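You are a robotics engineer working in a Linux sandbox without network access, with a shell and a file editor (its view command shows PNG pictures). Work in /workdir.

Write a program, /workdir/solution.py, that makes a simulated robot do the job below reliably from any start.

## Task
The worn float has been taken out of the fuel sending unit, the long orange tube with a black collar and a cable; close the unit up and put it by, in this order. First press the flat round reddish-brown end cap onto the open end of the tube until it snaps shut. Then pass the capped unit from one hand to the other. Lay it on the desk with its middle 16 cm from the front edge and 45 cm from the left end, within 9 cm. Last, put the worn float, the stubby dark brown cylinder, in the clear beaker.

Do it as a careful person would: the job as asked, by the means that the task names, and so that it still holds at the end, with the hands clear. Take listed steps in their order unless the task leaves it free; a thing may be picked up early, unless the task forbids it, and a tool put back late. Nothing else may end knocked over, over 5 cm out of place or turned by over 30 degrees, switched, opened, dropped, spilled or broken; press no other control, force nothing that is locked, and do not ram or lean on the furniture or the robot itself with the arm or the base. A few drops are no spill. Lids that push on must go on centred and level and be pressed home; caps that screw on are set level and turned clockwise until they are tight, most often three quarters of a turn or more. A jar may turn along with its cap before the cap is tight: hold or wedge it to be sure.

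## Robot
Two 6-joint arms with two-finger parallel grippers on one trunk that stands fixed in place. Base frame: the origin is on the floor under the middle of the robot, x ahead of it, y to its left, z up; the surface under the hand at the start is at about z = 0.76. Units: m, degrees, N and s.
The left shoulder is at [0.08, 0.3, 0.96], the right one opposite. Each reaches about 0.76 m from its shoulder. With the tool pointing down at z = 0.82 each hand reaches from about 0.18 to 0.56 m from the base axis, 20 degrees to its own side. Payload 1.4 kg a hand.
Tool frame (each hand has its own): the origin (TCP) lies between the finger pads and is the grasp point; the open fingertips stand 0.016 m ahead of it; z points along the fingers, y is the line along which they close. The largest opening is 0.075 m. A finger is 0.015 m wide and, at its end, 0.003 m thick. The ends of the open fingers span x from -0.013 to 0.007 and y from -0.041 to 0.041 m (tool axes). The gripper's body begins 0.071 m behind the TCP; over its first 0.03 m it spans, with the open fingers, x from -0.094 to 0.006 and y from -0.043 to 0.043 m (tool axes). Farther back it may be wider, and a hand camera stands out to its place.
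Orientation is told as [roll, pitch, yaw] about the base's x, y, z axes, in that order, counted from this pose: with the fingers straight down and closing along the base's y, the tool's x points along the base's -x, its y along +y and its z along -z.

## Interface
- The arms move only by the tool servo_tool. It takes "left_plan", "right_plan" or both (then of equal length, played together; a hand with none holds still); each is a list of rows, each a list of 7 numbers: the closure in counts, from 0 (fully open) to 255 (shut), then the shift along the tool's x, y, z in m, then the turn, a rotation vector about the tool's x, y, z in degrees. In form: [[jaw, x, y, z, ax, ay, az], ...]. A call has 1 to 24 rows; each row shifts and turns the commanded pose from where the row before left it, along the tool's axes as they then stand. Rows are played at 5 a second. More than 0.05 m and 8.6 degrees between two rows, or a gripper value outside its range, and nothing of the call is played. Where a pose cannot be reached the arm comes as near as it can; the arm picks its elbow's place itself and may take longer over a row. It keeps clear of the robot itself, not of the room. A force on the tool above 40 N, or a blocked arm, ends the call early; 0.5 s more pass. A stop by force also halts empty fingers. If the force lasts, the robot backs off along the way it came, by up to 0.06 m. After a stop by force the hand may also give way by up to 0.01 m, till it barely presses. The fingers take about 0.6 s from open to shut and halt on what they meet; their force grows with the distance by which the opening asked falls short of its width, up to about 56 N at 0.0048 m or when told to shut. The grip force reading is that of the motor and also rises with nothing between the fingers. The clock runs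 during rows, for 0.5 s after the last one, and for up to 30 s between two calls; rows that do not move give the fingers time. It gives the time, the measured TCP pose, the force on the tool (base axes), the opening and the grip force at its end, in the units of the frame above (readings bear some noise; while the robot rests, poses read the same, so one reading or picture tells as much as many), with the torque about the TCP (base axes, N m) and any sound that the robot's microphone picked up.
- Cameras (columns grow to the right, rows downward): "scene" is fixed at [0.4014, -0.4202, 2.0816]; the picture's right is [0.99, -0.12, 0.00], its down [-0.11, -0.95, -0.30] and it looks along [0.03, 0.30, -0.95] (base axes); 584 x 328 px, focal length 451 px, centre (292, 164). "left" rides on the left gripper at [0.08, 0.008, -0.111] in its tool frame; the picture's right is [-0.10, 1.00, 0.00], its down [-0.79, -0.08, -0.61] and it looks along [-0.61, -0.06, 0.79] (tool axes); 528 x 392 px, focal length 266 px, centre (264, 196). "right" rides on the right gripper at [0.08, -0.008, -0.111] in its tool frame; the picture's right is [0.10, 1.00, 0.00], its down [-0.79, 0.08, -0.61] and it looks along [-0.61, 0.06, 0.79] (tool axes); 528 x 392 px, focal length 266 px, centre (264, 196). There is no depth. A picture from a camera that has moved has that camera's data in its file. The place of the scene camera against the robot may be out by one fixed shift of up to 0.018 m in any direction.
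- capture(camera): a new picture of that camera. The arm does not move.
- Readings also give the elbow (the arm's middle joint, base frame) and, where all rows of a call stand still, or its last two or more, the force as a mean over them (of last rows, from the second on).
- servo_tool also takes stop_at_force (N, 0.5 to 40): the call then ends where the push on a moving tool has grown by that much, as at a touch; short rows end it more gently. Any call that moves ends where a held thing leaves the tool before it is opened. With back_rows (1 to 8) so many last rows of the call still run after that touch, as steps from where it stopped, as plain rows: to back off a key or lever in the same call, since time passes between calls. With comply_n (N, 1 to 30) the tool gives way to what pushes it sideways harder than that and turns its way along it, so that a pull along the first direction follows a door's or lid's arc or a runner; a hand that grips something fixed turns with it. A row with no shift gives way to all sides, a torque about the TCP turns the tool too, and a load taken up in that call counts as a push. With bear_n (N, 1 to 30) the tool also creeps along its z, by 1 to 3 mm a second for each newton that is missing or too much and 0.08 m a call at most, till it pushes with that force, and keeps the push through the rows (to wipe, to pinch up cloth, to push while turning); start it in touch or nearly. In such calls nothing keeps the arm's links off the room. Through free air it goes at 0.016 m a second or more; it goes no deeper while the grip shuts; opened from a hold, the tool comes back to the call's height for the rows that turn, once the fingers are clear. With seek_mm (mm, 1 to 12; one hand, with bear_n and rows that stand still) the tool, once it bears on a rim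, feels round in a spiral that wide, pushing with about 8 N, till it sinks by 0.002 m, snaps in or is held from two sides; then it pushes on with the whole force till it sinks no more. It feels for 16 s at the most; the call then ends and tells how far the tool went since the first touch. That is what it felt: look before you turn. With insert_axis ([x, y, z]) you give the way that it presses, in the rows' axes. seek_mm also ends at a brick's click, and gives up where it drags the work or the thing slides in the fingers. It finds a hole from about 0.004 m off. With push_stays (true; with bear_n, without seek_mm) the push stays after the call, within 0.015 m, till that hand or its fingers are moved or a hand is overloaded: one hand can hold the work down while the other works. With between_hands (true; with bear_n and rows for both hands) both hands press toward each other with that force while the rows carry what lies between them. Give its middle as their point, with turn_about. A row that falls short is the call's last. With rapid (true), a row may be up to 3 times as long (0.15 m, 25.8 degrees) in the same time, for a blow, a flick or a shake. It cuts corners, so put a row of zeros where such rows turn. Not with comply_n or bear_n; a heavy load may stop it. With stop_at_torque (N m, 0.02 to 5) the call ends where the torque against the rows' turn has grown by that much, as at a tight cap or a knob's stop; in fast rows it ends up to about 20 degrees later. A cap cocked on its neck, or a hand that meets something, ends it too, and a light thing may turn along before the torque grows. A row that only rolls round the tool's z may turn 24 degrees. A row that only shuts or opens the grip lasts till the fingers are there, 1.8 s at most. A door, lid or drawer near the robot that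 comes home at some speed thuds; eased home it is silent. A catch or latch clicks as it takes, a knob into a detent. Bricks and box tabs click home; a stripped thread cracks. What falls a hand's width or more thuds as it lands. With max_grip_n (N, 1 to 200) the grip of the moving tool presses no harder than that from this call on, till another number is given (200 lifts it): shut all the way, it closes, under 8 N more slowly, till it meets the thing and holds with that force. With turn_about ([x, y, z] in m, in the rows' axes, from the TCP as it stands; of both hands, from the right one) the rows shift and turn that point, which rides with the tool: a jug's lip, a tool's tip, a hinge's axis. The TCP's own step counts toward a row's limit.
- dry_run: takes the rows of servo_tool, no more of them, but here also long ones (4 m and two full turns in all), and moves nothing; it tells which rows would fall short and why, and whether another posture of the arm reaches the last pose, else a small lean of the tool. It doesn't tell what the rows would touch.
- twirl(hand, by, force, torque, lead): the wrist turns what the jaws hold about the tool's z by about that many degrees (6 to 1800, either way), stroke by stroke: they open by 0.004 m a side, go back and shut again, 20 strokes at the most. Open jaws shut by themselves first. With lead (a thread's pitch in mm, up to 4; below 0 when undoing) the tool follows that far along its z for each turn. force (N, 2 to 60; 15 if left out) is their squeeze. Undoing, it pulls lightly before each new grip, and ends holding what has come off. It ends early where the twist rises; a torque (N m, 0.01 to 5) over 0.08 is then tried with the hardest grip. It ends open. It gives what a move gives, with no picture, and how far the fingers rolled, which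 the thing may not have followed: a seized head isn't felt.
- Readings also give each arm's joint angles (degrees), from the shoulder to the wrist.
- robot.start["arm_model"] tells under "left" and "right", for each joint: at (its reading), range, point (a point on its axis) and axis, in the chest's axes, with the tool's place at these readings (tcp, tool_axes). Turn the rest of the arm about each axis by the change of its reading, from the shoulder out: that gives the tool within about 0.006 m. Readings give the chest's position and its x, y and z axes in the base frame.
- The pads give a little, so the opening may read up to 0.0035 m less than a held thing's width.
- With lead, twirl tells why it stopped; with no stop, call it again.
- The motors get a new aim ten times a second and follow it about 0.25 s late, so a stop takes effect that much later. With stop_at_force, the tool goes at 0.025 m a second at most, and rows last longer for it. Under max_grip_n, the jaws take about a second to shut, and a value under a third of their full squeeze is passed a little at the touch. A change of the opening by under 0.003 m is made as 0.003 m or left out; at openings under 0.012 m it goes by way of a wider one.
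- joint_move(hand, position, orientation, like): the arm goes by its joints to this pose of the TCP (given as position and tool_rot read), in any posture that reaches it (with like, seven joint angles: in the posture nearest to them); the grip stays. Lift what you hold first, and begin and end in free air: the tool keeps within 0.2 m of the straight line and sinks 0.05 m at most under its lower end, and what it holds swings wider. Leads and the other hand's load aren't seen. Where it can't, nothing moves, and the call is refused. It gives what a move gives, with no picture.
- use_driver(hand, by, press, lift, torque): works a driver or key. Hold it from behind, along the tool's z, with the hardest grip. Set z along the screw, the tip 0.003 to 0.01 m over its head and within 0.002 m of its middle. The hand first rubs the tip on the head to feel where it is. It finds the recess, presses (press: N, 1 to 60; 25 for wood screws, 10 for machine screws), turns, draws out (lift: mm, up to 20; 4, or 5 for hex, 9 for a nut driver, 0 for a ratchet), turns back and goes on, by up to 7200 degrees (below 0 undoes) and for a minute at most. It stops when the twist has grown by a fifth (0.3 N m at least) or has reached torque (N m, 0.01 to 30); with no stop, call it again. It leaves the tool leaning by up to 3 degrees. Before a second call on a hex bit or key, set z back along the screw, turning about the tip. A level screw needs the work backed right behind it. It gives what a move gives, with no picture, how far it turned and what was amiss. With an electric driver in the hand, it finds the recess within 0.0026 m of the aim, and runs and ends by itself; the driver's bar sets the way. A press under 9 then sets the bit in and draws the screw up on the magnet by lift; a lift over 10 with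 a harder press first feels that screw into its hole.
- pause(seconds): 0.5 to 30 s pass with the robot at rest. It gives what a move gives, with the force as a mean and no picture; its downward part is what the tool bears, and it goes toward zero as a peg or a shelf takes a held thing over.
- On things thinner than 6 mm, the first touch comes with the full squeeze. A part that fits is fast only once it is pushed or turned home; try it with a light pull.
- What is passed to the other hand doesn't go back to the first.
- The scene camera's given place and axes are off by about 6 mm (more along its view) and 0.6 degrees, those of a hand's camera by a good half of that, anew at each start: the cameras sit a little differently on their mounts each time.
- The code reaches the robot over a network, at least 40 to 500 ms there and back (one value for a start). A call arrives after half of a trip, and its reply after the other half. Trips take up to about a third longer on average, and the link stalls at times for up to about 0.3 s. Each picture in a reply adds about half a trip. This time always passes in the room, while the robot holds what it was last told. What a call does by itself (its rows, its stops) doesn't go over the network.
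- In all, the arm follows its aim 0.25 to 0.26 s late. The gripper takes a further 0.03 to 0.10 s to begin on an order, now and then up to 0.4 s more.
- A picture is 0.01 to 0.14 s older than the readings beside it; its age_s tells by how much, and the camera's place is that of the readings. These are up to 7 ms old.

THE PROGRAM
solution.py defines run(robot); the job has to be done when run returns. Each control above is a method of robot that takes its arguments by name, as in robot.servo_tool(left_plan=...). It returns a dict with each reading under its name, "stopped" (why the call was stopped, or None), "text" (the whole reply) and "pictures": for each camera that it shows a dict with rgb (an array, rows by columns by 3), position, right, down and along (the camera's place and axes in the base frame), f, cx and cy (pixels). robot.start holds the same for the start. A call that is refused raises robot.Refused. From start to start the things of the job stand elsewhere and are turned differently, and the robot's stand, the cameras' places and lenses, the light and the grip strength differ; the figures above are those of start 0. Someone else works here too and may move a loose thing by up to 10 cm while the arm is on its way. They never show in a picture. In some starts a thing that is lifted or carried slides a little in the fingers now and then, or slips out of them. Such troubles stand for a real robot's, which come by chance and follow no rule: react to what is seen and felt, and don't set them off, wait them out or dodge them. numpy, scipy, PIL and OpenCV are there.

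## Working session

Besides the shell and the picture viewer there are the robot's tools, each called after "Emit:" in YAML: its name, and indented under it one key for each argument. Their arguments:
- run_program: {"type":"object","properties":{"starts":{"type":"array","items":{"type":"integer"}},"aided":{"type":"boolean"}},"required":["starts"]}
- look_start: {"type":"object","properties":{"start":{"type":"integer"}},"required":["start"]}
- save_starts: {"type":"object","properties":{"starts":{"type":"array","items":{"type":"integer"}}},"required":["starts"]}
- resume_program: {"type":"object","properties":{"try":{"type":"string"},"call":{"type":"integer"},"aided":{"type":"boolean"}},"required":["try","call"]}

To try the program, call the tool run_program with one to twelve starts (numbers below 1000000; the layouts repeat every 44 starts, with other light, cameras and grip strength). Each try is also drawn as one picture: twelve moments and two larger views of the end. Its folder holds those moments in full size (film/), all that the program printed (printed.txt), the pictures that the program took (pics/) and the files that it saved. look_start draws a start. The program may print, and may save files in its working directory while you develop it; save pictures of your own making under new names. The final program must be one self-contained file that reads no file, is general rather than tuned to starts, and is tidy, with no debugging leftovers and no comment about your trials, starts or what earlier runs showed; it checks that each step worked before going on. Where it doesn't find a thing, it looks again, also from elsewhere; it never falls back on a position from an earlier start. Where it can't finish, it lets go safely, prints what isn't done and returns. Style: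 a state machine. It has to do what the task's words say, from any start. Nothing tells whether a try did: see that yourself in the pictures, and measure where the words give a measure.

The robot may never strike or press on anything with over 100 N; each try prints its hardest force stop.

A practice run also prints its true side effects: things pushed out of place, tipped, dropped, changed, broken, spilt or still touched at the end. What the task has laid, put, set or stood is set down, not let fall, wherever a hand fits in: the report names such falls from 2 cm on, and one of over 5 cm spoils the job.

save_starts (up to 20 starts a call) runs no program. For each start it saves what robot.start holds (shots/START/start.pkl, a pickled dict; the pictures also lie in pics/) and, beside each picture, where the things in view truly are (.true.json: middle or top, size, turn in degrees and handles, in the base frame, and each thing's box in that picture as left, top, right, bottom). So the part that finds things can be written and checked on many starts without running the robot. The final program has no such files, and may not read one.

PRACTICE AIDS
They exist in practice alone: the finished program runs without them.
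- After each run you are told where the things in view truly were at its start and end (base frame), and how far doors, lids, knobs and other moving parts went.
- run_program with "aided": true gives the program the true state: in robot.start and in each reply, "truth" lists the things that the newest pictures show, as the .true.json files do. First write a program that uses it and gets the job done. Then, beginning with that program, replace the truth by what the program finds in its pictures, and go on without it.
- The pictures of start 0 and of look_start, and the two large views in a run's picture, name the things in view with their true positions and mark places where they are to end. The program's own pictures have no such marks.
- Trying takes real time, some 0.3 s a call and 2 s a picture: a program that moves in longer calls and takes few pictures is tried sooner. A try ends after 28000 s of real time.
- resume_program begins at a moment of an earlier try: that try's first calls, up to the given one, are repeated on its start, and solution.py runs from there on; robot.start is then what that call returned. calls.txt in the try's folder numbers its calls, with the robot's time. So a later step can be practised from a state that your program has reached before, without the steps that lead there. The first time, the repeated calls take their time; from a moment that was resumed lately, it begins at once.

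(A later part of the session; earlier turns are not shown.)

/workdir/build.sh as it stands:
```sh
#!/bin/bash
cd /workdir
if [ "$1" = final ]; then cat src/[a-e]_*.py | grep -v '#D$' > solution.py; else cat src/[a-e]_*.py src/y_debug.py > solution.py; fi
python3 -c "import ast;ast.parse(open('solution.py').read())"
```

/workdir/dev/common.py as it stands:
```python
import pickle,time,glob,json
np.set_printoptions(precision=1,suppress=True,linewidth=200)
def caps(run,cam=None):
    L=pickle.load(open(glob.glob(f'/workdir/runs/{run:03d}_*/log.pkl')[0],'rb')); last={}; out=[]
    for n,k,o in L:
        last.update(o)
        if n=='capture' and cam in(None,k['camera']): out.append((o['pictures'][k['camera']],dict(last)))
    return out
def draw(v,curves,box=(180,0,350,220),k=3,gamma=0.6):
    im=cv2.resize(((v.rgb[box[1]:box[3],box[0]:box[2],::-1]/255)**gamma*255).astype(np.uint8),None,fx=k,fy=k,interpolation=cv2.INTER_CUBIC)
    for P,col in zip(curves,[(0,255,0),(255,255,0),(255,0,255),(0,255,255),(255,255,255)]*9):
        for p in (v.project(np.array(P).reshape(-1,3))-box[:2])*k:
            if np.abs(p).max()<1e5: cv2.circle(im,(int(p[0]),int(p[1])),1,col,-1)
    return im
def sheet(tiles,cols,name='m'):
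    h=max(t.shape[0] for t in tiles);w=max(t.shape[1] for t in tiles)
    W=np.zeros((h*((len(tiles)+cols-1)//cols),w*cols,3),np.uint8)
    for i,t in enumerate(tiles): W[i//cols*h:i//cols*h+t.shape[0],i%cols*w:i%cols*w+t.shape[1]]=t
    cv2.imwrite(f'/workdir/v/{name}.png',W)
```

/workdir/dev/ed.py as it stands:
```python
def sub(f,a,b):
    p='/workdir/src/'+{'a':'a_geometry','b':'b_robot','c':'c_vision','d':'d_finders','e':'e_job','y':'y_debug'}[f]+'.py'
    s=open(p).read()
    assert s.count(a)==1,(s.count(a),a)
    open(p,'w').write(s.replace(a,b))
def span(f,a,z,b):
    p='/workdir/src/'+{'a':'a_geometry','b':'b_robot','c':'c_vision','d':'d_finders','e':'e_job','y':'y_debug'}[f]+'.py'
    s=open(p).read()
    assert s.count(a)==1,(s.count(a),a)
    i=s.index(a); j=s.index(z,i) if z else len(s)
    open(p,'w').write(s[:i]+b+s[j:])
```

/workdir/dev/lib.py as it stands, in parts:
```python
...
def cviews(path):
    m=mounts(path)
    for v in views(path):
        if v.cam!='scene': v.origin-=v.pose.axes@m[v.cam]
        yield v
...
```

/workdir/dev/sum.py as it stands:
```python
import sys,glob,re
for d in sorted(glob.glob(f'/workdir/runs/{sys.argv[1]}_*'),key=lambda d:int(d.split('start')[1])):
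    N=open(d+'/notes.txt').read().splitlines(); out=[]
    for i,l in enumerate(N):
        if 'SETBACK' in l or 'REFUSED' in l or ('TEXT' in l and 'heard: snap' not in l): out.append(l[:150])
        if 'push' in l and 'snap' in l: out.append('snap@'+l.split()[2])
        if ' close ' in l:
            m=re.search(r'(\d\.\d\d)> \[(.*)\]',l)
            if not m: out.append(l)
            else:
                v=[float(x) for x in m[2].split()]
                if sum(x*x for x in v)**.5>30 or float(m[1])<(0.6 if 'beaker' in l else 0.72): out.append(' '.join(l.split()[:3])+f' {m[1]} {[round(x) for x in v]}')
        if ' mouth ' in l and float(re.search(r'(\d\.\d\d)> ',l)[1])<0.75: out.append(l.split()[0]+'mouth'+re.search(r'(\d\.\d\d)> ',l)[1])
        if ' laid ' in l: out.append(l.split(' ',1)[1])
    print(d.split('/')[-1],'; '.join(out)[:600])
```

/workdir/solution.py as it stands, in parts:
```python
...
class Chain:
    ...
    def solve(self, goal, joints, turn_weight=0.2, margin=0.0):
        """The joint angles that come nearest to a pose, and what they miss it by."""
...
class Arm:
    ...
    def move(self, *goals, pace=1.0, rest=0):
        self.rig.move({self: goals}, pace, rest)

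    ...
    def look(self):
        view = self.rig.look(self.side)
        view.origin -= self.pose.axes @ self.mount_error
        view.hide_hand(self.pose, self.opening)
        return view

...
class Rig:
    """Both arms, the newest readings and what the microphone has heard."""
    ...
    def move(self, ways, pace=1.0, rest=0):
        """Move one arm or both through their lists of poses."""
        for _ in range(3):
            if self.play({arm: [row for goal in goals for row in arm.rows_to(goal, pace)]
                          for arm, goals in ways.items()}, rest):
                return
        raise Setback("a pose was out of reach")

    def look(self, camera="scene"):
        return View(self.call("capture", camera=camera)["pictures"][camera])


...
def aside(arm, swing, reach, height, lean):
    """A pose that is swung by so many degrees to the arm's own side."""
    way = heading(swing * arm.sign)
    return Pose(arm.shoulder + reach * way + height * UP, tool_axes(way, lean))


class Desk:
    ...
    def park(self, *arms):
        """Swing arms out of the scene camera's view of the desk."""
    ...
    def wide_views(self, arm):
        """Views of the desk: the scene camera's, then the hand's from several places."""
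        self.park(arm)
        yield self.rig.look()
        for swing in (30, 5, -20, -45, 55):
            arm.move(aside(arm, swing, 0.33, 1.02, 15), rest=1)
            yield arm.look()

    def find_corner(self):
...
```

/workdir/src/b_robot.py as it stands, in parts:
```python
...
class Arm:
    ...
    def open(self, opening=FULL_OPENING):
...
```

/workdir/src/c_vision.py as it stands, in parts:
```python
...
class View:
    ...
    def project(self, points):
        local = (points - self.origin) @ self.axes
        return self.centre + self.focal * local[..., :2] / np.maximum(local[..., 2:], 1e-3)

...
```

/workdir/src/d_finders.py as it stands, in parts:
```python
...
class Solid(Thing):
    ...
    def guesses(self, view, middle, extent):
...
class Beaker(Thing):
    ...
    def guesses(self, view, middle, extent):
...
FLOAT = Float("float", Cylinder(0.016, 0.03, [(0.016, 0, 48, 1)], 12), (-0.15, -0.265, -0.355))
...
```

View /workdir/v/m.png

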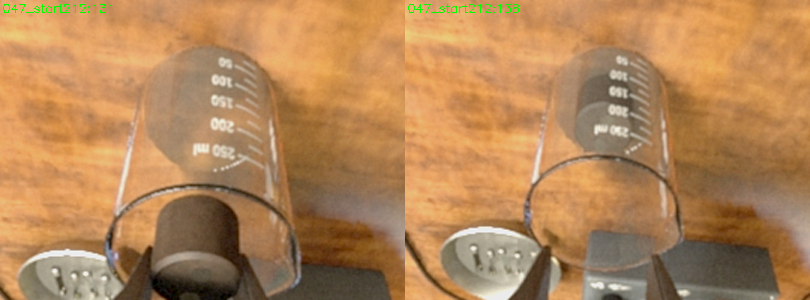

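Emit:
run_program:
  starts: [213,219,220,221,222,223,224,225,226,227,228,229]

```text
start 213: the program ran to its end; ended at 208 s after 135 calls; force stops 0; side effects: none; picture: runs/048_start213/film.png
truly, at the start (base frame, m): fuel sending unit middle [0.509, 0.133, 0.794], turned -165.0 degrees; desk front top [0.443, -0.37, 0.76], turned -96.0 degrees; old sender float middle [0.355, -0.227, 0.775], turned -10.0 degrees; lab beaker middle [0.523, -0.283, 0.807], turned -148.0 degrees; sender end cap middle [0.469, -0.121, 0.765], turned -96.0 degrees; sender connector middle [0.407, 0.104, 0.767], turned 61.0 degrees; connector latch middle [0.39, 0.096, 0.767], turned to -0.0 degrees (shut 0.0, open 14.0); fuse holder cap middle [0.687, -0.366, 0.821], turned -96.0 degrees; test probe middle [0.633, -0.126, 0.768], turned 102.0 degrees; sender cable middle [0.561, 0.045, 0.782]; fuel gauge tester middle [0.721, -0.317, 0.795], turned -96.0 degrees; test probe middle [0.658, -0.137, 0.768], turned 98.0 degrees; fuse dish middle [0.696, -0.461, 0.77], turned -96.0 degrees; tester battery middle [0.768, -0.277, 0.796], turned -96.0 degrees; red lead plug middle [0.748, -0.129, 0.797], turned -76.0 degrees; black lead plug middle [0.733, -0.096, 0.797], turned -76.0 degrees
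truly, at the end (base frame, m): fuel sending unit middle [0.521, -0.012, 0.795], turned 106.0 degrees; desk front top [0.443, -0.37, 0.76], turned -96.0 degrees; lab beaker middle [0.523, -0.283, 0.807], turned -149.0 degrees
truly, parts that move: connector latch turns from 0 (shut) to 14 (open) degrees: -0 at the start, -0 to -0 on the way, -0 at the end; multimeter dial turns from 0 (shut) to 135 (open) degrees: 0 at the start, 0 to 0 on the way, 0 at the end; tester switch turns from -10 (shut) to 10 (open) degrees: -10 at the start, -10 to -10 on the way, -10 at the end; fuel gauge needle turns from 0 (shut) to 100 (open) degrees: -0 at the start, -0 to -0 on the way, -0 at the end; keyboard tray slides from 0 (shut) to 280 (open) mm: 0 at the start, 0 to 0 on the way, 0 at the end

start 219: the program ran to its end; ended at 228 s after 153 calls; force stops 0; side effects: none; picture: runs/048_start219/film.png
truly, at the start (base frame, m): fuel sending unit middle [0.414, 0.215, 0.794], turned -159.0 degrees; desk front top [0.405, -0.292, 0.76], turned -90.0 degrees; old sender float middle [0.327, -0.079, 0.775], turned -1.0 degrees; lab beaker middle [0.43, -0.146, 0.807], turned 177.0 degrees; sender connector middle [0.317, 0.174, 0.767], turned 67.0 degrees; connector latch middle [0.3, 0.165, 0.767], turned to -0.0 degrees (shut 0.0, open 14.0); sender cable middle [0.476, 0.133, 0.782]; fuse holder cap middle [0.646, -0.262, 0.821], turned -90.0 degrees; tester switch middle [0.646, -0.221, 0.814], turned to -10.0 degrees (shut -10.0, open 10.0); sender end cap middle [0.403, -0.042, 0.765], turned -90.0 degrees; one amp fuse middle [0.665, -0.33, 0.767], turned -95.0 degrees; five amp fuse middle [0.665, -0.354, 0.767], turned -85.0 degrees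; fuse dish middle [0.665, -0.355, 0.77], turned -90.0 degrees; fuel gauge tester middle [0.674, -0.21, 0.795], turned -90.0 degrees; one amp fuse middle [0.669, -0.342, 0.767], turned -90.0 degrees; smoked five amp fuse middle [0.665, -0.378, 0.767], turned -90.0 degrees
truly, at the end (base frame, m): fuel sending unit middle [0.428, 0.085, 0.795], turned 179.0 degrees; desk front top [0.405, -0.292, 0.76], turned -90.0 degrees; old sender float middle [0.422, -0.15, 0.779], turned -17.0 degrees; lab beaker middle [0.43, -0.146, 0.807], turned 178.0 degrees
truly, parts that move: connector latch turns from 0 (shut) to 14 (open) degrees: -0 at the start, -0 to -0 on the way, -0 at the end; tester switch turns from -10 (shut) to 10 (open) degrees: -10 at the start, -10 to -10 on the way, -10 at the end; multimeter dial turns from 0 (shut) to 135 (open) degrees: 0 at the start, 0 to 0 on the way, 0 at the end; monitor power key slides from 0 (shut) to 1 (open) mm: -0 at the start, -0 to -0 on the way, -0 at the end

start 220: the program ran to its end; ended at 481 s after 249 calls; force stops 0; side effects: none; picture: runs/048_start220/film.png
truly, at the start (base frame, m): fuel sending unit middle [0.51, 0.187, 0.794], turned -166.0 degrees; desk front top [0.438, -0.315, 0.76], turned -97.0 degrees; old sender float middle [0.344, -0.159, 0.775], turned 79.0 degrees; lab beaker middle [0.477, -0.319, 0.807], turned -64.0 degrees; sender connector middle [0.409, 0.159, 0.767], turned 60.0 degrees; connector latch middle [0.391, 0.151, 0.767], turned to -0.0 degrees (shut 0.0, open 14.0); sender end cap middle [0.467, -0.067, 0.765], turned -97.0 degrees; sender cable middle [0.561, 0.098, 0.782]; fuse holder cap middle [0.682, -0.315, 0.821], turned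 -97.0 degrees; tester switch middle [0.686, -0.275, 0.814], turned to -10.0 degrees (shut -10.0, open 10.0); fuel gauge tester middle [0.716, -0.267, 0.795], turned -97.0 degrees; fuse dish middle [0.689, -0.41, 0.77], turned -97.0 degrees; one amp fuse middle [0.694, -0.397, 0.767], turned -97.0 degrees; test probe middle [0.631, -0.074, 0.768], turned 101.0 degrees; test probe middle [0.656, -0.085, 0.768], turned 97.0 degrees; tester battery middle [0.764, -0.227, 0.796], turned -97.0 degrees
truly, at the end (base frame, m): fuel sending unit middle [0.491, 0.023, 0.794], turned -171.0 degrees; desk front top [0.438, -0.315, 0.76], turned -97.0 degrees; old sender float middle [0.463, -0.32, 0.779], turned 51.0 degrees; lab beaker middle [0.477, -0.32, 0.807], turned -65.0 degrees
truly, parts that move: connector latch turns from 0 (shut) to 14 (open) degrees: -0 at the start, -0 to -0 on the way, -0 at the end; tester switch turns from -10 (shut) to 10 (open) degrees: -10 at the start, -10 to -10 on the way, -10 at the end; multimeter dial turns from 0 (shut) to 135 (open) degrees: 0 at the start, 0 to 0 on the way, 0 at the end; fuel gauge needle turns from 0 (shut) to 100 (open) degrees: -0 at the start, -0 to -0 on the way, -0 at the end; keyboard tray slides from 0 (shut) to 280 (open) mm: 0 at the start, 0 to 0 on the way, 0 at the end
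take_float: the float is nowhere within the right hand's reach
put_float: the beaker is nowhere within the left hand's reach
put_float: the beaker is nowhere within the left hand's reach

start 221: the program ran to its end; ended at 210 s after 140 calls; force stops 0; side effects: none; picture: runs/048_start221/film.png
truly, at the start (base frame, m): fuel sending unit middle [0.453, 0.257, 0.794], turned -153.0 degrees; desk front top [0.491, -0.248, 0.76], turned -84.0 degrees; old sender float middle [0.39, -0.015, 0.775], turned 118.0 degrees; lab beaker middle [0.429, -0.192, 0.807], turned -131.0 degrees; sender connector middle [0.36, 0.208, 0.767], turned 73.0 degrees; connector latch middle [0.344, 0.197, 0.767], turned to -0.0 degrees (shut 0.0, open 14.0); sender cable middle [0.522, 0.181, 0.782]; sender end cap middle [0.465, 0.0, 0.765], turned -84.0 degrees; keyboard tray middle [0.567, -0.12, 0.648], slid to 0.0 (shut 0.0, open 0.28); fuse holder cap middle [0.729, -0.196, 0.821], turned -84.0 degrees; test probe middle [0.627, 0.029, 0.768], turned 114.0 degrees; tester switch middle [0.725, -0.155, 0.814], turned to -10.0 degrees (shut -10.0, open 10.0); one amp fuse middle [0.754, -0.261, 0.767], turned -89.0 degrees; fuse dish middle [0.756, -0.286, 0.77], turned -84.0 degrees; test probe middle [0.653, 0.023, 0.768], turned 109.0 degrees; fuel gauge tester middle [0.752, -0.141, 0.795], turned -84.0 degrees
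truly, at the end (base frame, m): fuel sending unit middle [0.456, 0.101, 0.794], turned -174.0 degrees; desk front top [0.491, -0.248, 0.76], turned -84.0 degrees; old sender float middle [0.416, -0.197, 0.779], turned 93.0 degrees; lab beaker middle [0.429, -0.193, 0.807], turned -132.0 degrees; sender end cap middle [0.262, 0.127, 0.778], turned -95.0 degrees
truly, parts that move: connector latch turns from 0 (shut) to 14 (open) degrees: -0 at the start, -0 to -0 on the way, -0 at the end; keyboard tray slides from 0 (shut) to 280 (open) mm: 0 at the start, 0 to 0 on the way, 0 at the end; tester switch turns from -10 (shut) to 10 (open) degrees: -10 at the start, -10 to -10 on the way, -10 at the end; multimeter dial turns from 0 (shut) to 135 (open) degrees: 0 at the start, 0 to 0 on the way, 0 at the end; caliper slider slides from 0 (shut) to 150 (open) mm: 0 at the start, 0 to 0 on the way, 0 at the end; caliper lock screw turns from 0 (shut) to 180 (open) degrees: 0 at the start, 0 to 0 on the way, 0 at the end; fuel gauge needle turns from 0 (shut) to 100 (open) degrees: -0 at the start, -0 to -0 on the way, -0 at the end

start 222: the program ran to its end; ended at 191 s after 129 calls; force stops 0; side effects: none; picture: runs/048_start222/film.png
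truly, at the start (base frame, m): fuel sending unit middle [0.444, 0.119, 0.794], turned -165.0 degrees; desk front top [0.381, -0.384, 0.76], turned -96.0 degrees; old sender float middle [0.321, -0.155, 0.775], turned 13.0 degrees; lab beaker middle [0.492, -0.364, 0.807], turned 54.0 degrees; sender end cap middle [0.406, -0.135, 0.765], turned -96.0 degrees; tester switch middle [0.629, -0.339, 0.814], turned to -10.0 degrees (shut -10.0, open 10.0); fuse holder cap middle [0.625, -0.38, 0.821], turned -96.0 degrees; sender connector middle [0.343, 0.089, 0.767], turned 61.0 degrees; fuel gauge tester middle [0.658, -0.331, 0.795], turned -96.0 degrees; test probe middle [0.57, -0.139, 0.768], turned 102.0 degrees; test probe middle [0.595, -0.15, 0.768], turned 98.0 degrees; sender cable middle [0.497, 0.031, 0.782]; fuse dish middle [0.634, -0.474, 0.77], turned -96.0 degrees; tester battery middle [0.705, -0.29, 0.796], turned -96.0 degrees; black lead plug middle [0.67, -0.109, 0.797], turned -76.0 degrees; multimeter dial middle [0.723, -0.111, 0.801], turned to 0.0 degrees (shut 0.0, open 135.0)
truly, at the end (base frame, m): fuel sending unit middle [0.456, -0.023, 0.795], turned 110.0 degrees; desk front top [0.381, -0.384, 0.76], turned -96.0 degrees; old sender float middle [0.487, -0.373, 0.779], turned -41.0 degrees; lab beaker middle [0.492, -0.364, 0.807], turned 55.0 degrees
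truly, parts that move: tester switch turns from -10 (shut) to 10 (open) degrees: -10 at the start, -10 to -10 on the way, -10 at the end; multimeter dial turns from 0 (shut) to 135 (open) degrees: 0 at the start, 0 to 0 on the way, 0 at the end; connector latch turns from 0 (shut) to 14 (open) degrees: -0 at the start, -0 to -0 on the way, -0 at the end; monitor power key slides from 0 (shut) to 1 (open) mm: -0 at the start, -0 to -0 on the way, -0 at the end; caliper slider slides from 0 (shut) to 150 (open) mm: 0 at the start, 0 to 0 on the way, 0 at the end

start 223: the program ran to its end; ended at 172 s after 138 calls; force stops 0; side effects: none; picture: runs/048_start223/film.png
truly, at the start (base frame, m): fuel sending unit middle [0.503, 0.167, 0.794], turned -158.0 degrees; old sender float middle [0.387, -0.075, 0.775], turned -41.0 degrees; lab beaker middle [0.474, -0.313, 0.807], turned -90.0 degrees; sender connector middle [0.406, 0.125, 0.767], turned 68.0 degrees; connector latch middle [0.389, 0.116, 0.767], turned to -0.0 degrees (shut 0.0, open 14.0); sender end cap middle [0.493, -0.09, 0.765], turned -89.0 degrees; sender cable middle [0.565, 0.085, 0.782]; fuse holder cap middle [0.739, -0.308, 0.821], turned -89.0 degrees; tester switch middle [0.738, -0.268, 0.814], turned to -10.0 degrees (shut -10.0, open 10.0); test probe middle [0.657, -0.076, 0.768], turned 109.0 degrees; fuel gauge tester middle [0.766, -0.256, 0.795], turned -89.0 degrees; test probe middle [0.683, -0.084, 0.768], turned 104.0 degrees; fuse dish middle [0.758, -0.401, 0.77], turned -89.0 degrees; tester battery middle [0.808, -0.21, 0.796], turned -89.0 degrees; red lead plug middle [0.771, -0.066, 0.797], turned -69.0 degrees
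truly, at the end (base frame, m): fuel sending unit middle [0.535, 0.033, 0.793], turned 78.0 degrees; desk front top [0.497, -0.34, 0.76], turned -89.0 degrees; old sender float middle [0.466, -0.316, 0.779], turned -80.0 degrees; lab beaker middle [0.474, -0.313, 0.807], turned -91.0 degrees
truly, parts that move: connector latch turns from 0 (shut) to 14 (open) degrees: -0 at the start, -0 to -0 on the way, -0 at the end; tester switch turns from -10 (shut) to 10 (open) degrees: -10 at the start, -10 to -10 on the way, -10 at the end; multimeter dial turns from 0 (shut) to 135 (open) degrees: 0 at the start, 0 to 0 on the way, 0 at the end

start 224: the program ran to its end; ended at 182 s after 143 calls; force stops 0; side effects: none; picture: runs/048_start224/film.png
truly, at the start (base frame, m): fuel sending unit middle [0.454, 0.222, 0.794], turned -157.0 degrees; desk front top [0.459, -0.285, 0.76], turned -88.0 degrees; old sender float middle [0.369, -0.056, 0.775], turned 43.0 degrees; lab beaker middle [0.504, -0.112, 0.807], turned 105.0 degrees; sender connector middle [0.358, 0.179, 0.767], turned 69.0 degrees; connector latch middle [0.342, 0.169, 0.767], turned to -0.0 degrees (shut 0.0, open 14.0); sender cable middle [0.518, 0.141, 0.782]; sender end cap middle [0.45, -0.035, 0.765], turned -88.0 degrees; fuse holder cap middle [0.7, -0.248, 0.821], turned -88.0 degrees; tester switch middle [0.699, -0.208, 0.814], turned to -10.0 degrees (shut -10.0, open 10.0); fuse dish middle [0.721, -0.341, 0.77], turned -88.0 degrees; fuel gauge tester middle [0.727, -0.195, 0.795], turned -88.0 degrees; smoked five amp fuse middle [0.722, -0.363, 0.767], turned -88.0 degrees; test probe middle [0.613, -0.018, 0.768], turned 110.0 degrees; test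 probe middle [0.639, -0.025, 0.768], turned 106.0 degrees; tester battery middle [0.767, -0.149, 0.796], turned -88.0 degrees
truly, at the end (base frame, m): fuel sending unit middle [0.477, 0.067, 0.795], turned 105.0 degrees; desk front top [0.459, -0.285, 0.76], turned -88.0 degrees; old sender float middle [0.497, -0.115, 0.779], turned 28.0 degrees; lab beaker middle [0.504, -0.113, 0.807], turned 104.0 degrees
truly, parts that move: connector latch turns from 0 (shut) to 14 (open) degrees: -0 at the start, -0 to -0 on the way, -0 at the end; tester switch turns from -10 (shut) to 10 (open) degrees: -10 at the start, -10 to -10 on the way, -10 at the end; multimeter dial turns from 0 (shut) to 135 (open) degrees: 0 at the start, 0 to 0 on the way, 0 at the end; fuel gauge needle turns from 0 (shut) to 100 (open) degrees: -0 at the start, -0 to -0 on the way, -0 at the end

start 225: the program ran to its end; ended at 183 s after 138 calls; force stops 0; side effects: none; picture: runs/048_start225/film.png
truly, at the start (base frame, m): fuel sending unit middle [0.439, 0.209, 0.794], turned -155.0 degrees; desk front top [0.463, -0.297, 0.76], turned -86.0 degrees; old sender float middle [0.385, -0.128, 0.775], turned 131.0 degrees; lab beaker middle [0.513, -0.143, 0.807], turned 41.0 degrees; sender connector middle [0.345, 0.162, 0.767], turned 71.0 degrees; connector latch middle [0.328, 0.152, 0.767], turned to -0.0 degrees (shut 0.0, open 14.0); sender cable middle [0.506, 0.131, 0.782]; sender end cap middle [0.444, -0.048, 0.765], turned -86.0 degrees; fuse holder cap middle [0.702, -0.252, 0.821], turned -86.0 degrees; tester switch middle [0.699, -0.211, 0.814], turned to -10.0 degrees (shut -10.0, open 10.0); fuel gauge tester middle [0.727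, -0.198, 0.795], turned -86.0 degrees; fuse dish middle [0.727, -0.343, 0.77], turned -86.0 degrees; smoked five amp fuse middle [0.728, -0.366, 0.767], turned -86.0 degrees; test probe middle [0.607, -0.024, 0.768], turned 112.0 degrees; test probe middle [0.633, -0.031, 0.768], turned 108.0 degrees; tester battery middle [0.766, -0.15, 0.796], turned -86.0 degrees
truly, at the end (base frame, m): fuel sending unit middle [0.467, 0.05, 0.795], turned 170.0 degrees; desk front top [0.463, -0.297, 0.76], turned -86.0 degrees; old sender float middle [0.505, -0.147, 0.779], turned 122.0 degrees; lab beaker middle [0.513, -0.143, 0.807], turned 41.0 degrees
truly, parts that move: connector latch turns from 0 (shut) to 14 (open) degrees: -0 at the start, -0 to -0 on the way, -0 at the end; tester switch turns from -10 (shut) to 10 (open) degrees: -10 at the start, -10 to -10 on the way, -10 at the end; multimeter dial turns from 0 (shut) to 135 (open) degrees: 0 at the start, 0 to 0 on the way, 0 at the end; fuel gauge needle turns from 0 (shut) to 100 (open) degrees: -0 at the start, -0 to -0 on the way, -0 at the end; caliper slider slides from 0 (shut) to 150 (open) mm: 0 at the start, 0 to 0 on the way, 0 at the end; caliper lock screw turns from 0 (shut) to 180 (open) degrees: 0 at the start, 0 to 0 on the way, 0 at the end; keyboard tray slides from 0 (shut) to 280 (open) mm: 0 at the start, 0 to 0 on the way, 0 at the end

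start 226: the program ran to its end; ended at 215 s after 139 calls; force stops 0; side effects: none; picture: runs/048_start226/film.png
truly, at the start (base frame, m): fuel sending unit middle [0.465, 0.216, 0.794], turned -156.0 degrees; desk front top [0.48, -0.291, 0.76], turned -87.0 degrees; old sender float middle [0.389, -0.224, 0.775], turned 93.0 degrees; lab beaker middle [0.49, -0.206, 0.807], turned -105.0 degrees; sender connector middle [0.37, 0.171, 0.767], turned 70.0 degrees; connector latch middle [0.353, 0.161, 0.767], turned to -0.0 degrees (shut 0.0, open 14.0); sender cable middle [0.531, 0.137, 0.782]; sender end cap middle [0.466, -0.041, 0.765], turned -87.0 degrees; fuse holder cap middle [0.72, -0.249, 0.821], turned -87.0 degrees; tester switch middle [0.718, -0.209, 0.814], turned to -10.0 degrees (shut -10.0, open 10.0); fuse dish middle [0.743, -0.341, 0.77], turned -87.0 degrees; fuel gauge tester middle [0.745, -0.196, 0.795], turned -87.0 degrees; smoked five amp fuse middle [0.744, -0.364, 0.767], turned -87.0 degrees; test probe middle [0.629, -0.02, 0.768], turned 111.0 degrees; test probe middle [0.655, -0.027, 0.768], turned 107.0 degrees; tester battery middle [0.785, -0.148, 0.796], turned -87.0 degrees
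truly, at the end (base frame, m): fuel sending unit middle [0.493, 0.035, 0.795], turned 130.0 degrees; desk front top [0.48, -0.291, 0.76], turned -87.0 degrees; old sender float middle [0.482, -0.211, 0.779], turned 94.0 degrees; lab beaker middle [0.489, -0.206, 0.807], turned -105.0 degrees
truly, parts that move: connector latch turns from 0 (shut) to 14 (open) degrees: -0 at the start, -0 to -0 on the way, -0 at the end; tester switch turns from -10 (shut) to 10 (open) degrees: -10 at the start, -10 to -10 on the way, -10 at the end; multimeter dial turns from 0 (shut) to 135 (open) degrees: 0 at the start, 0 to 0 on the way, 0 at the end; fuel gauge needle turns from 0 (shut) to 100 (open) degrees: -0 at the start, -0 to -0 on the way, -0 at the end; keyboard tray slides from 0 (shut) to 280 (open) mm: 0 at the start, 0 to 0 on the way, 0 at the end

start 227: the program ran to its end; ended at 175 s after 134 calls; force stops 0; side effects: none; picture: runs/048_start227/film.png
truly, at the start (base frame, m): fuel sending unit middle [0.414, 0.185, 0.794], turned -156.0 degrees; desk front top [0.431, -0.322, 0.76], turned -86.0 degrees; old sender float middle [0.367, -0.228, 0.775], turned -114.0 degrees; lab beaker middle [0.459, -0.217, 0.807], turned 136.0 degrees; sender connector middle [0.318, 0.139, 0.767], turned 70.0 degrees; connector latch middle [0.302, 0.128, 0.767], turned to -0.0 degrees (shut 0.0, open 14.0); sender cable middle [0.479, 0.105, 0.782]; sender end cap middle [0.416, -0.073, 0.765], turned -86.0 degrees; fuse holder cap middle [0.671, -0.279, 0.821], turned -86.0 degrees; tester switch middle [0.669, -0.239, 0.814], turned to -10.0 degrees (shut -10.0, open 10.0); fuel gauge tester middle [0.696, -0.226, 0.795], turned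 -86.0 degrees; fuse dish middle [0.695, -0.371, 0.77], turned -86.0 degrees; smoked five amp fuse middle [0.696, -0.394, 0.767], turned -86.0 degrees; test probe middle [0.578, -0.051, 0.768], turned 111.0 degrees; test probe middle [0.605, -0.058, 0.768], turned 107.0 degrees; tester battery middle [0.736, -0.178, 0.796], turned -86.0 degrees
truly, at the end (base frame, m): fuel sending unit middle [0.431, 0.002, 0.794], turned -173.0 degrees; desk front top [0.431, -0.322, 0.76], turned -86.0 degrees; old sender float middle [0.445, -0.224, 0.779], turned -111.0 degrees; lab beaker middle [0.458, -0.217, 0.807], turned 137.0 degrees
truly, parts that move: connector latch turns from 0 (shut) to 14 (open) degrees: -0 at the start, -0 to -0 on the way, -0 at the end; tester switch turns from -10 (shut) to 10 (open) degrees: -10 at the start, -10 to -10 on the way, -10 at the end; multimeter dial turns from 0 (shut) to 135 (open) degrees: 0 at the start, 0 to 0 on the way, 0 at the end; keyboard tray slides from 0 (shut) to 280 (open) mm: 0 at the start, 0 to 0 on the way, 0 at the end

start 228: the program ran to its end; ended at 207 s after 129 calls; force stops 0; side effects: none; picture: runs/048_start228/film.png
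truly, at the start (base frame, m): fuel sending unit middle [0.471, 0.191, 0.794], turned -165.0 degrees; desk front top [0.408, -0.313, 0.76], turned -96.0 degrees; old sender float middle [0.319, -0.089, 0.775], turned 50.0 degrees; lab beaker middle [0.433, -0.209, 0.807], turned -45.0 degrees; sender connector middle [0.369, 0.16, 0.767], turned 61.0 degrees; connector latch middle [0.352, 0.153, 0.767], turned to -0.0 degrees (shut 0.0, open 14.0); sender cable middle [0.523, 0.102, 0.782]; sender end cap middle [0.432, -0.064, 0.765], turned -96.0 degrees; fuel gauge tester middle [0.685, -0.259, 0.795], turned -96.0 degrees; one amp fuse middle [0.663, -0.378, 0.767], turned -101.0 degrees; fuse dish middle [0.66, -0.403, 0.77], turned -96.0 degrees; test probe middle [0.596, -0.068, 0.768], turned 102.0 degrees; test probe middle [0.621, -0.079, 0.768], turned 98.0 degrees; red lead plug middle [0.711, -0.071, 0.797], turned -76.0 degrees; black lead plug middle [0.696, -0.038, 0.797], turned -76.0 degrees; soldering iron middle [0.755, -0.578, 0.8], turned -5.0 degrees
truly, at the end (base frame, m): fuel sending unit middle [0.473, 0.019, 0.795], turned 124.0 degrees; desk front top [0.408, -0.313, 0.76], turned -96.0 degrees; old sender float middle [0.432, -0.205, 0.78], turned 13.0 degrees; lab beaker middle [0.433, -0.209, 0.807], turned -42.0 degrees
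truly, parts that move: connector latch turns from 0 (shut) to 14 (open) degrees: -0 at the start, -0 to -0 on the way, -0 at the end; multimeter dial turns from 0 (shut) to 135 (open) degrees: 0 at the start, 0 to 0 on the way, 0 at the end; fuel gauge needle turns from 0 (shut) to 100 (open) degrees: -0 at the start, -0 to -0 on the way, -0 at the end; tester switch turns from -10 (shut) to 10 (open) degrees: -10 at the start, -10 to -10 on the way, -10 at the end; monitor power key slides from 0 (shut) to 1 (open) mm: -0 at the start, -0 to -0 on the way, -0 at the end; keyboard tray slides from 0 (shut) to 280 (open) mm: 0 at the start, 0 to 0 on the way, 0 at the end

start 229: the program ran to its end; ended at 228 s after 138 calls; force stops 0; side effects: none; picture: runs/048_start229/film.png
truly, at the start (base frame, m): fuel sending unit middle [0.413, 0.247, 0.794], turned -152.0 degrees; desk front top [0.461, -0.258, 0.76], turned -83.0 degrees; old sender float middle [0.425, -0.183, 0.775], turned -126.0 degrees; lab beaker middle [0.556, -0.154, 0.807], turned -113.0 degrees; sender connector middle [0.321, 0.196, 0.767], turned 74.0 degrees; sender cable middle [0.484, 0.172, 0.782]; sender end cap middle [0.431, -0.01, 0.765], turned -83.0 degrees; fuse holder cap middle [0.698, -0.201, 0.821], turned -83.0 degrees; tester switch middle [0.693, -0.16, 0.814], turned to -10.0 degrees (shut -10.0, open 10.0); test probe middle [0.592, 0.022, 0.768], turned 115.0 degrees; one amp fuse middle [0.724, -0.266, 0.767], turned -88.0 degrees; five amp fuse middle [0.727, -0.29, 0.767], turned -78.0 degrees; fuse dish middle [0.727, -0.291, 0.77], turned -83.0 degrees; one amp fuse middle [0.73, -0.277, 0.767], turned -83.0 degrees; smoked five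 amp fuse middle [0.73, -0.313, 0.767], turned -83.0 degrees; fifteen amp fuse middle [0.733, -0.301, 0.767], turned -88.0 degrees
truly, at the end (base frame, m): fuel sending unit middle [0.431, 0.106, 0.794], turned -161.0 degrees; desk front top [0.461, -0.258, 0.76], turned -83.0 degrees; old sender float middle [0.542, -0.16, 0.779], turned -130.0 degrees; lab beaker middle [0.556, -0.156, 0.807], turned -115.0 degrees
truly, parts that move: tester switch turns from -10 (shut) to 10 (open) degrees: -10 at the start, -10 to -10 on the way, -10 at the end; multimeter dial turns from 0 (shut) to 135 (open) degrees: 0 at the start, 0 to 0 on the way, 0 at the end; connector latch turns from 0 (shut) to 14 (open) degrees: -0 at the start, -0 to -0 on the way, -0 at the end; caliper slider slides from 0 (shut) to 150 (open) mm: 0 at the start, 0 to 0 on the way, 0 at the end; fuel gauge needle turns from 0 (shut) to 100 (open) degrees: -0 at the start, -0 to -0 on the way, -0 at the end
```

```bash
cd /workdir && python3 dev/sum.py 048 | cut -c1-420; awk '/STATE check_unit/{f=1} f' runs/048_start220/notes.txt | grep -v lower | cut -c1-150 | head -70; head -9 runs/048_start220/notes.txt
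```

```text
048_start213 snap@18; laid [12.9 11.8 32.5]; laid [12.9 11.8 32.5]
048_start219 [10] close cap 0.90 [3, -36, -8]; [44]mouth0.65; [46]mouth0.36; snap@21; laid [-4. 25.6 31. ]; [117] close float 0.91 [6, -34, -15]; [132] close beaker 0.86 [3, -31, -10]; laid [-4. 25.6 30.9]
048_start220 [45]mouth0.60; snap@15; laid [-21.6 -8.9 35.9]; [121] close float None None; [131] SETBACK the float is nowhere within the right hand's reach; [142] close float 0.88 [-34, -161, -12]; [158] close beaker None None; [164] close beaker None None; [166] close beaker None None; [172] close beaker None None; [174] close beaker None None; [176] SETBACK the beaker is nowhere within the left hand's reach; [185] c
048_start221 [43]mouth0.68; [45]mouth0.57; snap@18; laid [-35.1 2. 34.6]; [111] close float 0.96 [26, -8, -14]; laid [-35. 2. 34.5]
048_start222 snap@18; laid [15.4 11.5 35.4]; laid [10.1 12.6 34. ]
048_start223 snap@18; laid [ 8.4 15.1 34.2]; laid [ 8.4 15.2 34.4]
048_start224 snap@21; laid [-4.4 9.9 33.9]; laid [-7.1 9.4 32.9]
048_start225 snap@21; laid [-1.5 -2.7 32.1]; laid [-1.4 -2.7 32.1]
048_start226 snap@21; laid [ 1. -21.8 32. ]; laid [ 1.1 -21.8 32.1]
048_start227 [27] close unit 0.95 [31, 21, -2]; snap@18; laid [-14.6 -16.7 34. ]; laid [-14.6 -16.7 33.9]
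048_start228 snap@18; laid [ -0.3 -13.7 34.7]; laid [ -0.3 -13.8 35. ]
048_start229 snap@21; laid [-13.5 10.6 33.4]; laid [-13.7 10.5 33.7]
[114] STATE check_unit
[116] scan unit <[553.6 19.8 798.6] [-0.998 0.045 -0.033] 0.79>
[116] scan float <[723.3 -41.6 790. ] [-0. -0. -1.] 0.94>
[116] scan beaker <[ 464.5 -312.8 854. ] [-0. -0. -1.] 1.02>
[116] laid [-21.6 -8.9 35.9]
[116] STATE take_float
[121] close float None None
[131] SETBACK the float is nowhere within the right hand's reach
[131] STATE recover
[137] STATE take_float
[142] close float <[ 340.4 -173.6 777.7] [ 0.011 -0.025 -1. ] 0.88> [ -34.2 -160.8 -12.3]
[145] close float <[ 341.3 -156. 786.8] [-0.01 -0.048 -0.999] 0.97> [ 0.9 17.6 9.1]
[147] close float <[ 344.9 -155.3 787.8] [-0.023 -0.021 -1. ] 0.80> [3.7 0.7 1.1]
[149] close float <[ 344.9 -155.7 789.2] [-0.021 -0.023 -1. ] 0.79> [-0. -0.3 1.4]
[154] float in left 0.0311 <[-0.8 0.1 6.7] [ 0.334 -0.041 0.942] 0.85> was <[1.7 1.5 3.9] [ 0.36 -0.03 0.932] 0.79>
[154] STATE put_float
[158] close beaker None None
[164] close beaker None None
[166] close beaker None None
[172] close beaker None None
[174] close beaker None None
[176] SETBACK the beaker is nowhere within the left hand's reach
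[176] STATE recover
[181] STATE put_float
[185] close beaker None None
[191] close beaker None None
[193] close beaker None None
[199] close beaker None None
[201] SETBACK the beaker is nowhere within the left hand's reach
[201] STATE recover
[206] STATE take_float
[221] close float <[ 345.9 -162.1 779.1] [ 0.018 0.022 -1. ] 0.97> [-3.9 -1.9 -9. ]
[223] close float <[ 350. -161.3 779.7] [ 0.009 0.022 -1. ] 0.93> [4. 0.8 0.6]
[225] close float <[ 351.8 -160.5 780.8] [ 0.003 0.023 -1. ] 0.84> [1.8 0.8 1.1]
[231] float in right 0.0307 <[-0.6 0.7 5.5] [0.352 0.001 0.936] 0.78> was <[ 0.8 -0.1 5.9] [0.355 0.018 0.935] 0.84>
[231] STATE put_float
[235] close beaker <[ 475.1 -319.6 847.5] [-0.003 -0.02 -1. ] 0.77> [10.6 -6.7 -6.5]
[237] close beaker <[ 477.9 -321.4 848.4] [ 0.018 -0.001 -1. ] 0.84> [ 2.8 -1.8 0.9]
[241] close beaker <[ 475.2 -321. 851.9] [-0.047 -0.022 -0.999] 0.62> [-2.7 0.4 3.5]
[247] STATE check_unit
[249] scan unit <[553.6 19.7 798.5] [-0.998 0.046 -0.032] 0.78>
[249] scan float <[374.5 -12.8 790. ] [-0. -0. -1.] 0.94>
[249] scan beaker <[ 464.5 -314.8 854. ] [-0. -0. -1.] 1.05>
[249] laid [-21.6 -8.9 35.8]
[0] STATE survey
[1] mount [0.165 0.538 0.939] 0.8077
[2] mount [ 3. -1.3 -1.4] 0.859
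[9] scan unit <[576.5 168.8 798.7] [-0.977 0.199 -0.081] 0.67>
[9] scan cap <[449.7 -65.6 769.8] [-0. -0. -1.] 1.08>
[9] scan float <[723.3 -41.6 790. ] [-0. -0. -1.] 0.94>
[9] scan beaker <[ 464.5 -312.8 854. ] [-0. -0. -1.] 1.07>
[9] goal [0.493 0.032 0.76 ]
[9] STATE place_beaker
```

```bash
cd /workdir && python3 - <<'E'
import pickle
L=pickle.load(open('/workdir/runs/048_start220/log.pkl','rb'))
print([(i,l[1]['camera'][0]) for i,l in enumerate(L) if l[0]=='capture' and 114<i<225])
E
python3 dev/show.py 3 0 0 584 392 0.8 048_start220:116,118,121,123,125,127,129,131,142
```

```text
[(116, 's'), (119, 's'), (121, 'r'), (123, 'r'), (125, 'r'), (127, 'r'), (129, 'r'), (131, 'r'), (140, 's'), (142, 'l'), (145, 'l'), (147, 'l'), (149, 'l'), (154, 'l'), (156, 's'), (158, 'l'), (160, 'l'), (162, 'l'), (164, 'l'), (166, 'l'), (168, 'l'), (170, 'l'), (172, 'l'), (174, 'l'), (176, 'l'), (183, 's'), (185, 'l'), (187, 'l'), (189, 'l'), (191, 'l'), (193, 'l'), (195, 'l'), (197, 'l'), (199, 'l'), (201, 'l'), (221, 'r'), (223, 'r')]
```

View /workdir/v/m.png

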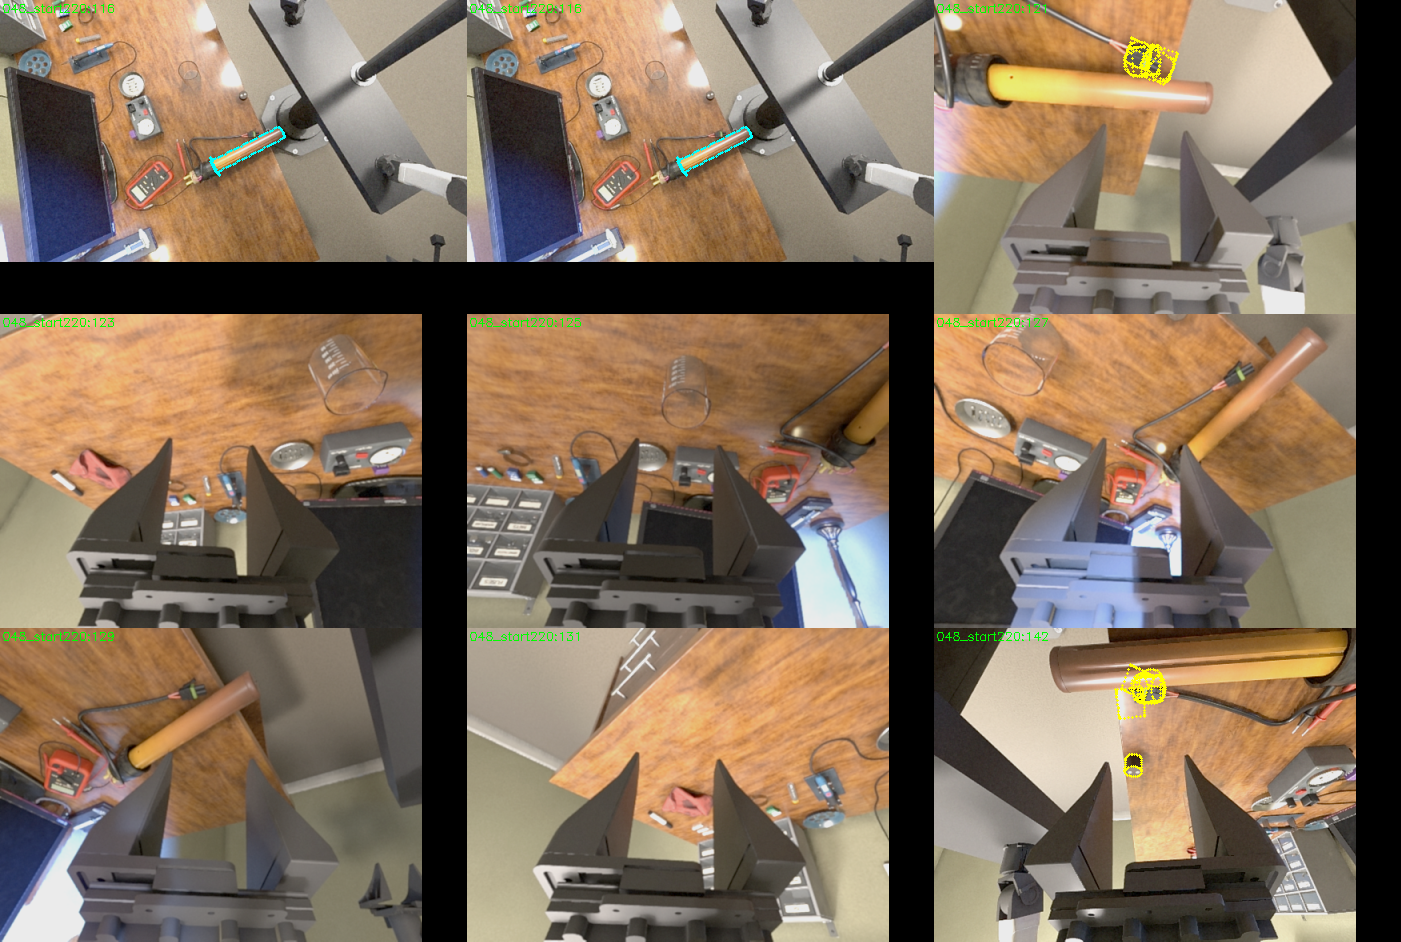

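```bash
cd /workdir && cat > /tmp/t.py <<'E'
exec(open('/workdir/dev/lib.py').read())
for v in cviews('048_start220'):
    if v.call in (9,116,119):
        print(v.call,[(g.face.round(3),round(g.support,2)) for g in FLOAT.guesses(v,np.array([.33,-.05,.76]),.5)])
        if v.call==116:
            p=v.project(np.array([.335,-.155,.79])).astype(int); print(p)
            sheet([draw(v,[],(p[0]-30,p[1]-30,p[0]+30,p[1]+30),8)],1)
E
python3 /tmp/t.py
```

```text
9 [(array([ 0.451, -0.065,  0.79 ]), np.float64(0.99)), (array([ 0.723, -0.041,  0.79 ]), np.float64(0.94)), (array([0.347, 0.252, 0.79 ]), np.float64(0.86)), (array([0.39 , 0.159, 0.79 ]), np.float64(0.84))]
116 [(array([ 0.723, -0.041,  0.79 ]), np.float64(0.94)), (array([ 0.374, -0.014,  0.79 ]), np.float64(0.93)), (array([ 0.796, -0.022,  0.79 ]), np.float64(0.8)), (array([0.571, 0.01 , 0.79 ]), np.float64(0.78))]
[303 119]
119 [(array([ 0.723, -0.041,  0.79 ]), np.float64(0.94)), (array([ 0.376, -0.012,  0.79 ]), np.float64(0.92)), (array([ 0.796, -0.022,  0.79 ]), np.float64(0.81)), (array([0.571, 0.012, 0.79 ]), np.float64(0.79))]
```

View /workdir/v/m.png

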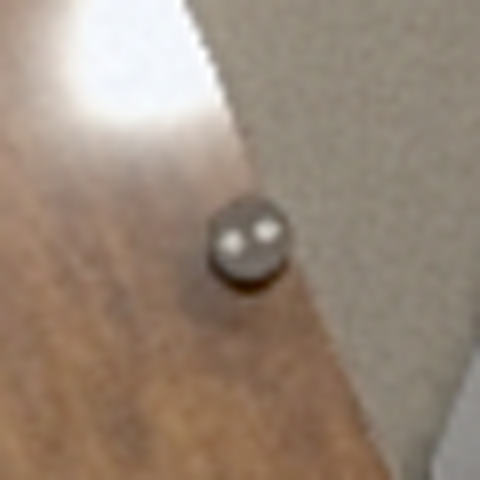

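```bash
cd /workdir && cat > /tmp/e.py <<'E'
exec(open('/workdir/dev/ed.py').read())
sub('e','''        """Views of the desk: the scene camera's, then the hand's from several places."""
        self.park(arm)
        yield self.rig.look()
        for swing in (30, 5, -20, -45, 55):
            arm.move(aside(arm, swing, 0.33, 1.02, 15), rest=1)
            yield arm.look()
''','''        """Views of the desk: the scene camera's, then the hand's on a far sweep and on a near one."""
        self.park(arm)
        yield self.rig.look()
        for swings, reach, lean in (((55, 30, 5, -20, -45), 0.33, 15), ((-40, -10, 20, 50), 0.28, 0)):
            for swing in swings:
                arm.move(aside(arm, swing, reach, 1.02, lean), rest=1)
                yield arm.look()
''')
E
python3 /tmp/e.py; ./build.sh; cat > /tmp/t.py <<'E'
import pickle,sys
sys.path.insert(0,'/workdir')
import solution as S, numpy as np
class R: start=pickle.load(open('/workdir/runs/048_start220/log.pkl','rb'))[0][2]
rig=S.Rig(R)
for arm in(rig.left,rig.right):
    for z in(1.02,1.0,.98):
      for lean in(0,3,6):
        p=S.aside(arm,-40,.28,z,lean); q,m=arm.chain.solve(p,arm.EASY,margin=arm.MARGIN); print(arm.side,z,lean,np.degrees(q).round(),round(m,4))
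print(np.degrees(arm.chain.low),np.degrees(arm.chain.high))
E
python3 /tmp/t.py
```

```text
left 1.02 0 [40. 11. 84. 84. 90. -0.] 0.0049
left 1.02 3 [40.  9. 85. 83. 90. -0.] 0.0
left 1.02 6 [40.  6. 88. 80. 90. -0.] 0.0
left 1.0 0 [40. 12. 87. 81. 90. -0.] 0.0
left 1.0 3 [40.  9. 90. 78. 90. -0.] 0.0
left 1.0 6 [40.  6. 93. 75. 90. -0.] 0.0
left 0.98 0 [40. 11. 92. 77. 90. -0.] 0.0
left 0.98 3 [40.  9. 95. 74. 90. -0.] 0.0
left 0.98 6 [40.  6. 98. 70. 90. -0.] 0.0
right 1.02 0 [40. 11. 84. 84. 90. -0.] 0.0049
right 1.02 3 [40.  9. 85. 83. 90. -0.] 0.0
right 1.02 6 [40.  6. 88. 80. 90. -0.] 0.0
right 1.0 0 [40. 12. 87. 81. 90. -0.] 0.0
right 1.0 3 [40.  9. 90. 78. 90. -0.] 0.0
right 1.0 6 [40.  6. 93. 75. 90. -0.] 0.0
right 0.98 0 [40. 11. 92. 77. 90. -0.] 0.0
right 0.98 3 [40.  9. 95. 74. 90. -0.] 0.0
right 0.98 6 [40.  6. 98. 70. 90. -0.] 0.0
[-148.  -88.    2.  -88.    2. -118.] [173. 118. 175.  88. 178. 118.]
```

```bash
cd /workdir && cat > /tmp/e.py <<'E'
exec(open('/workdir/dev/ed.py').read())
sub('e','''        for swings, reach, lean in (((55, 30, 5, -20, -45), 0.33, 15), ((-40, -10, 20, 50), 0.28, 0)):
''','''        for swings, reach, lean in (((30, 5, -20, -45), 0.33, 15), ((-40, -10, 20, 50), 0.28, 3)):
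''')
E
python3 /tmp/e.py; ./build.sh; python3 dev/lint.py
```

```text
undefined set()
unknown attrs []
unused defs ['truth']
unused globals ['RIG']
```

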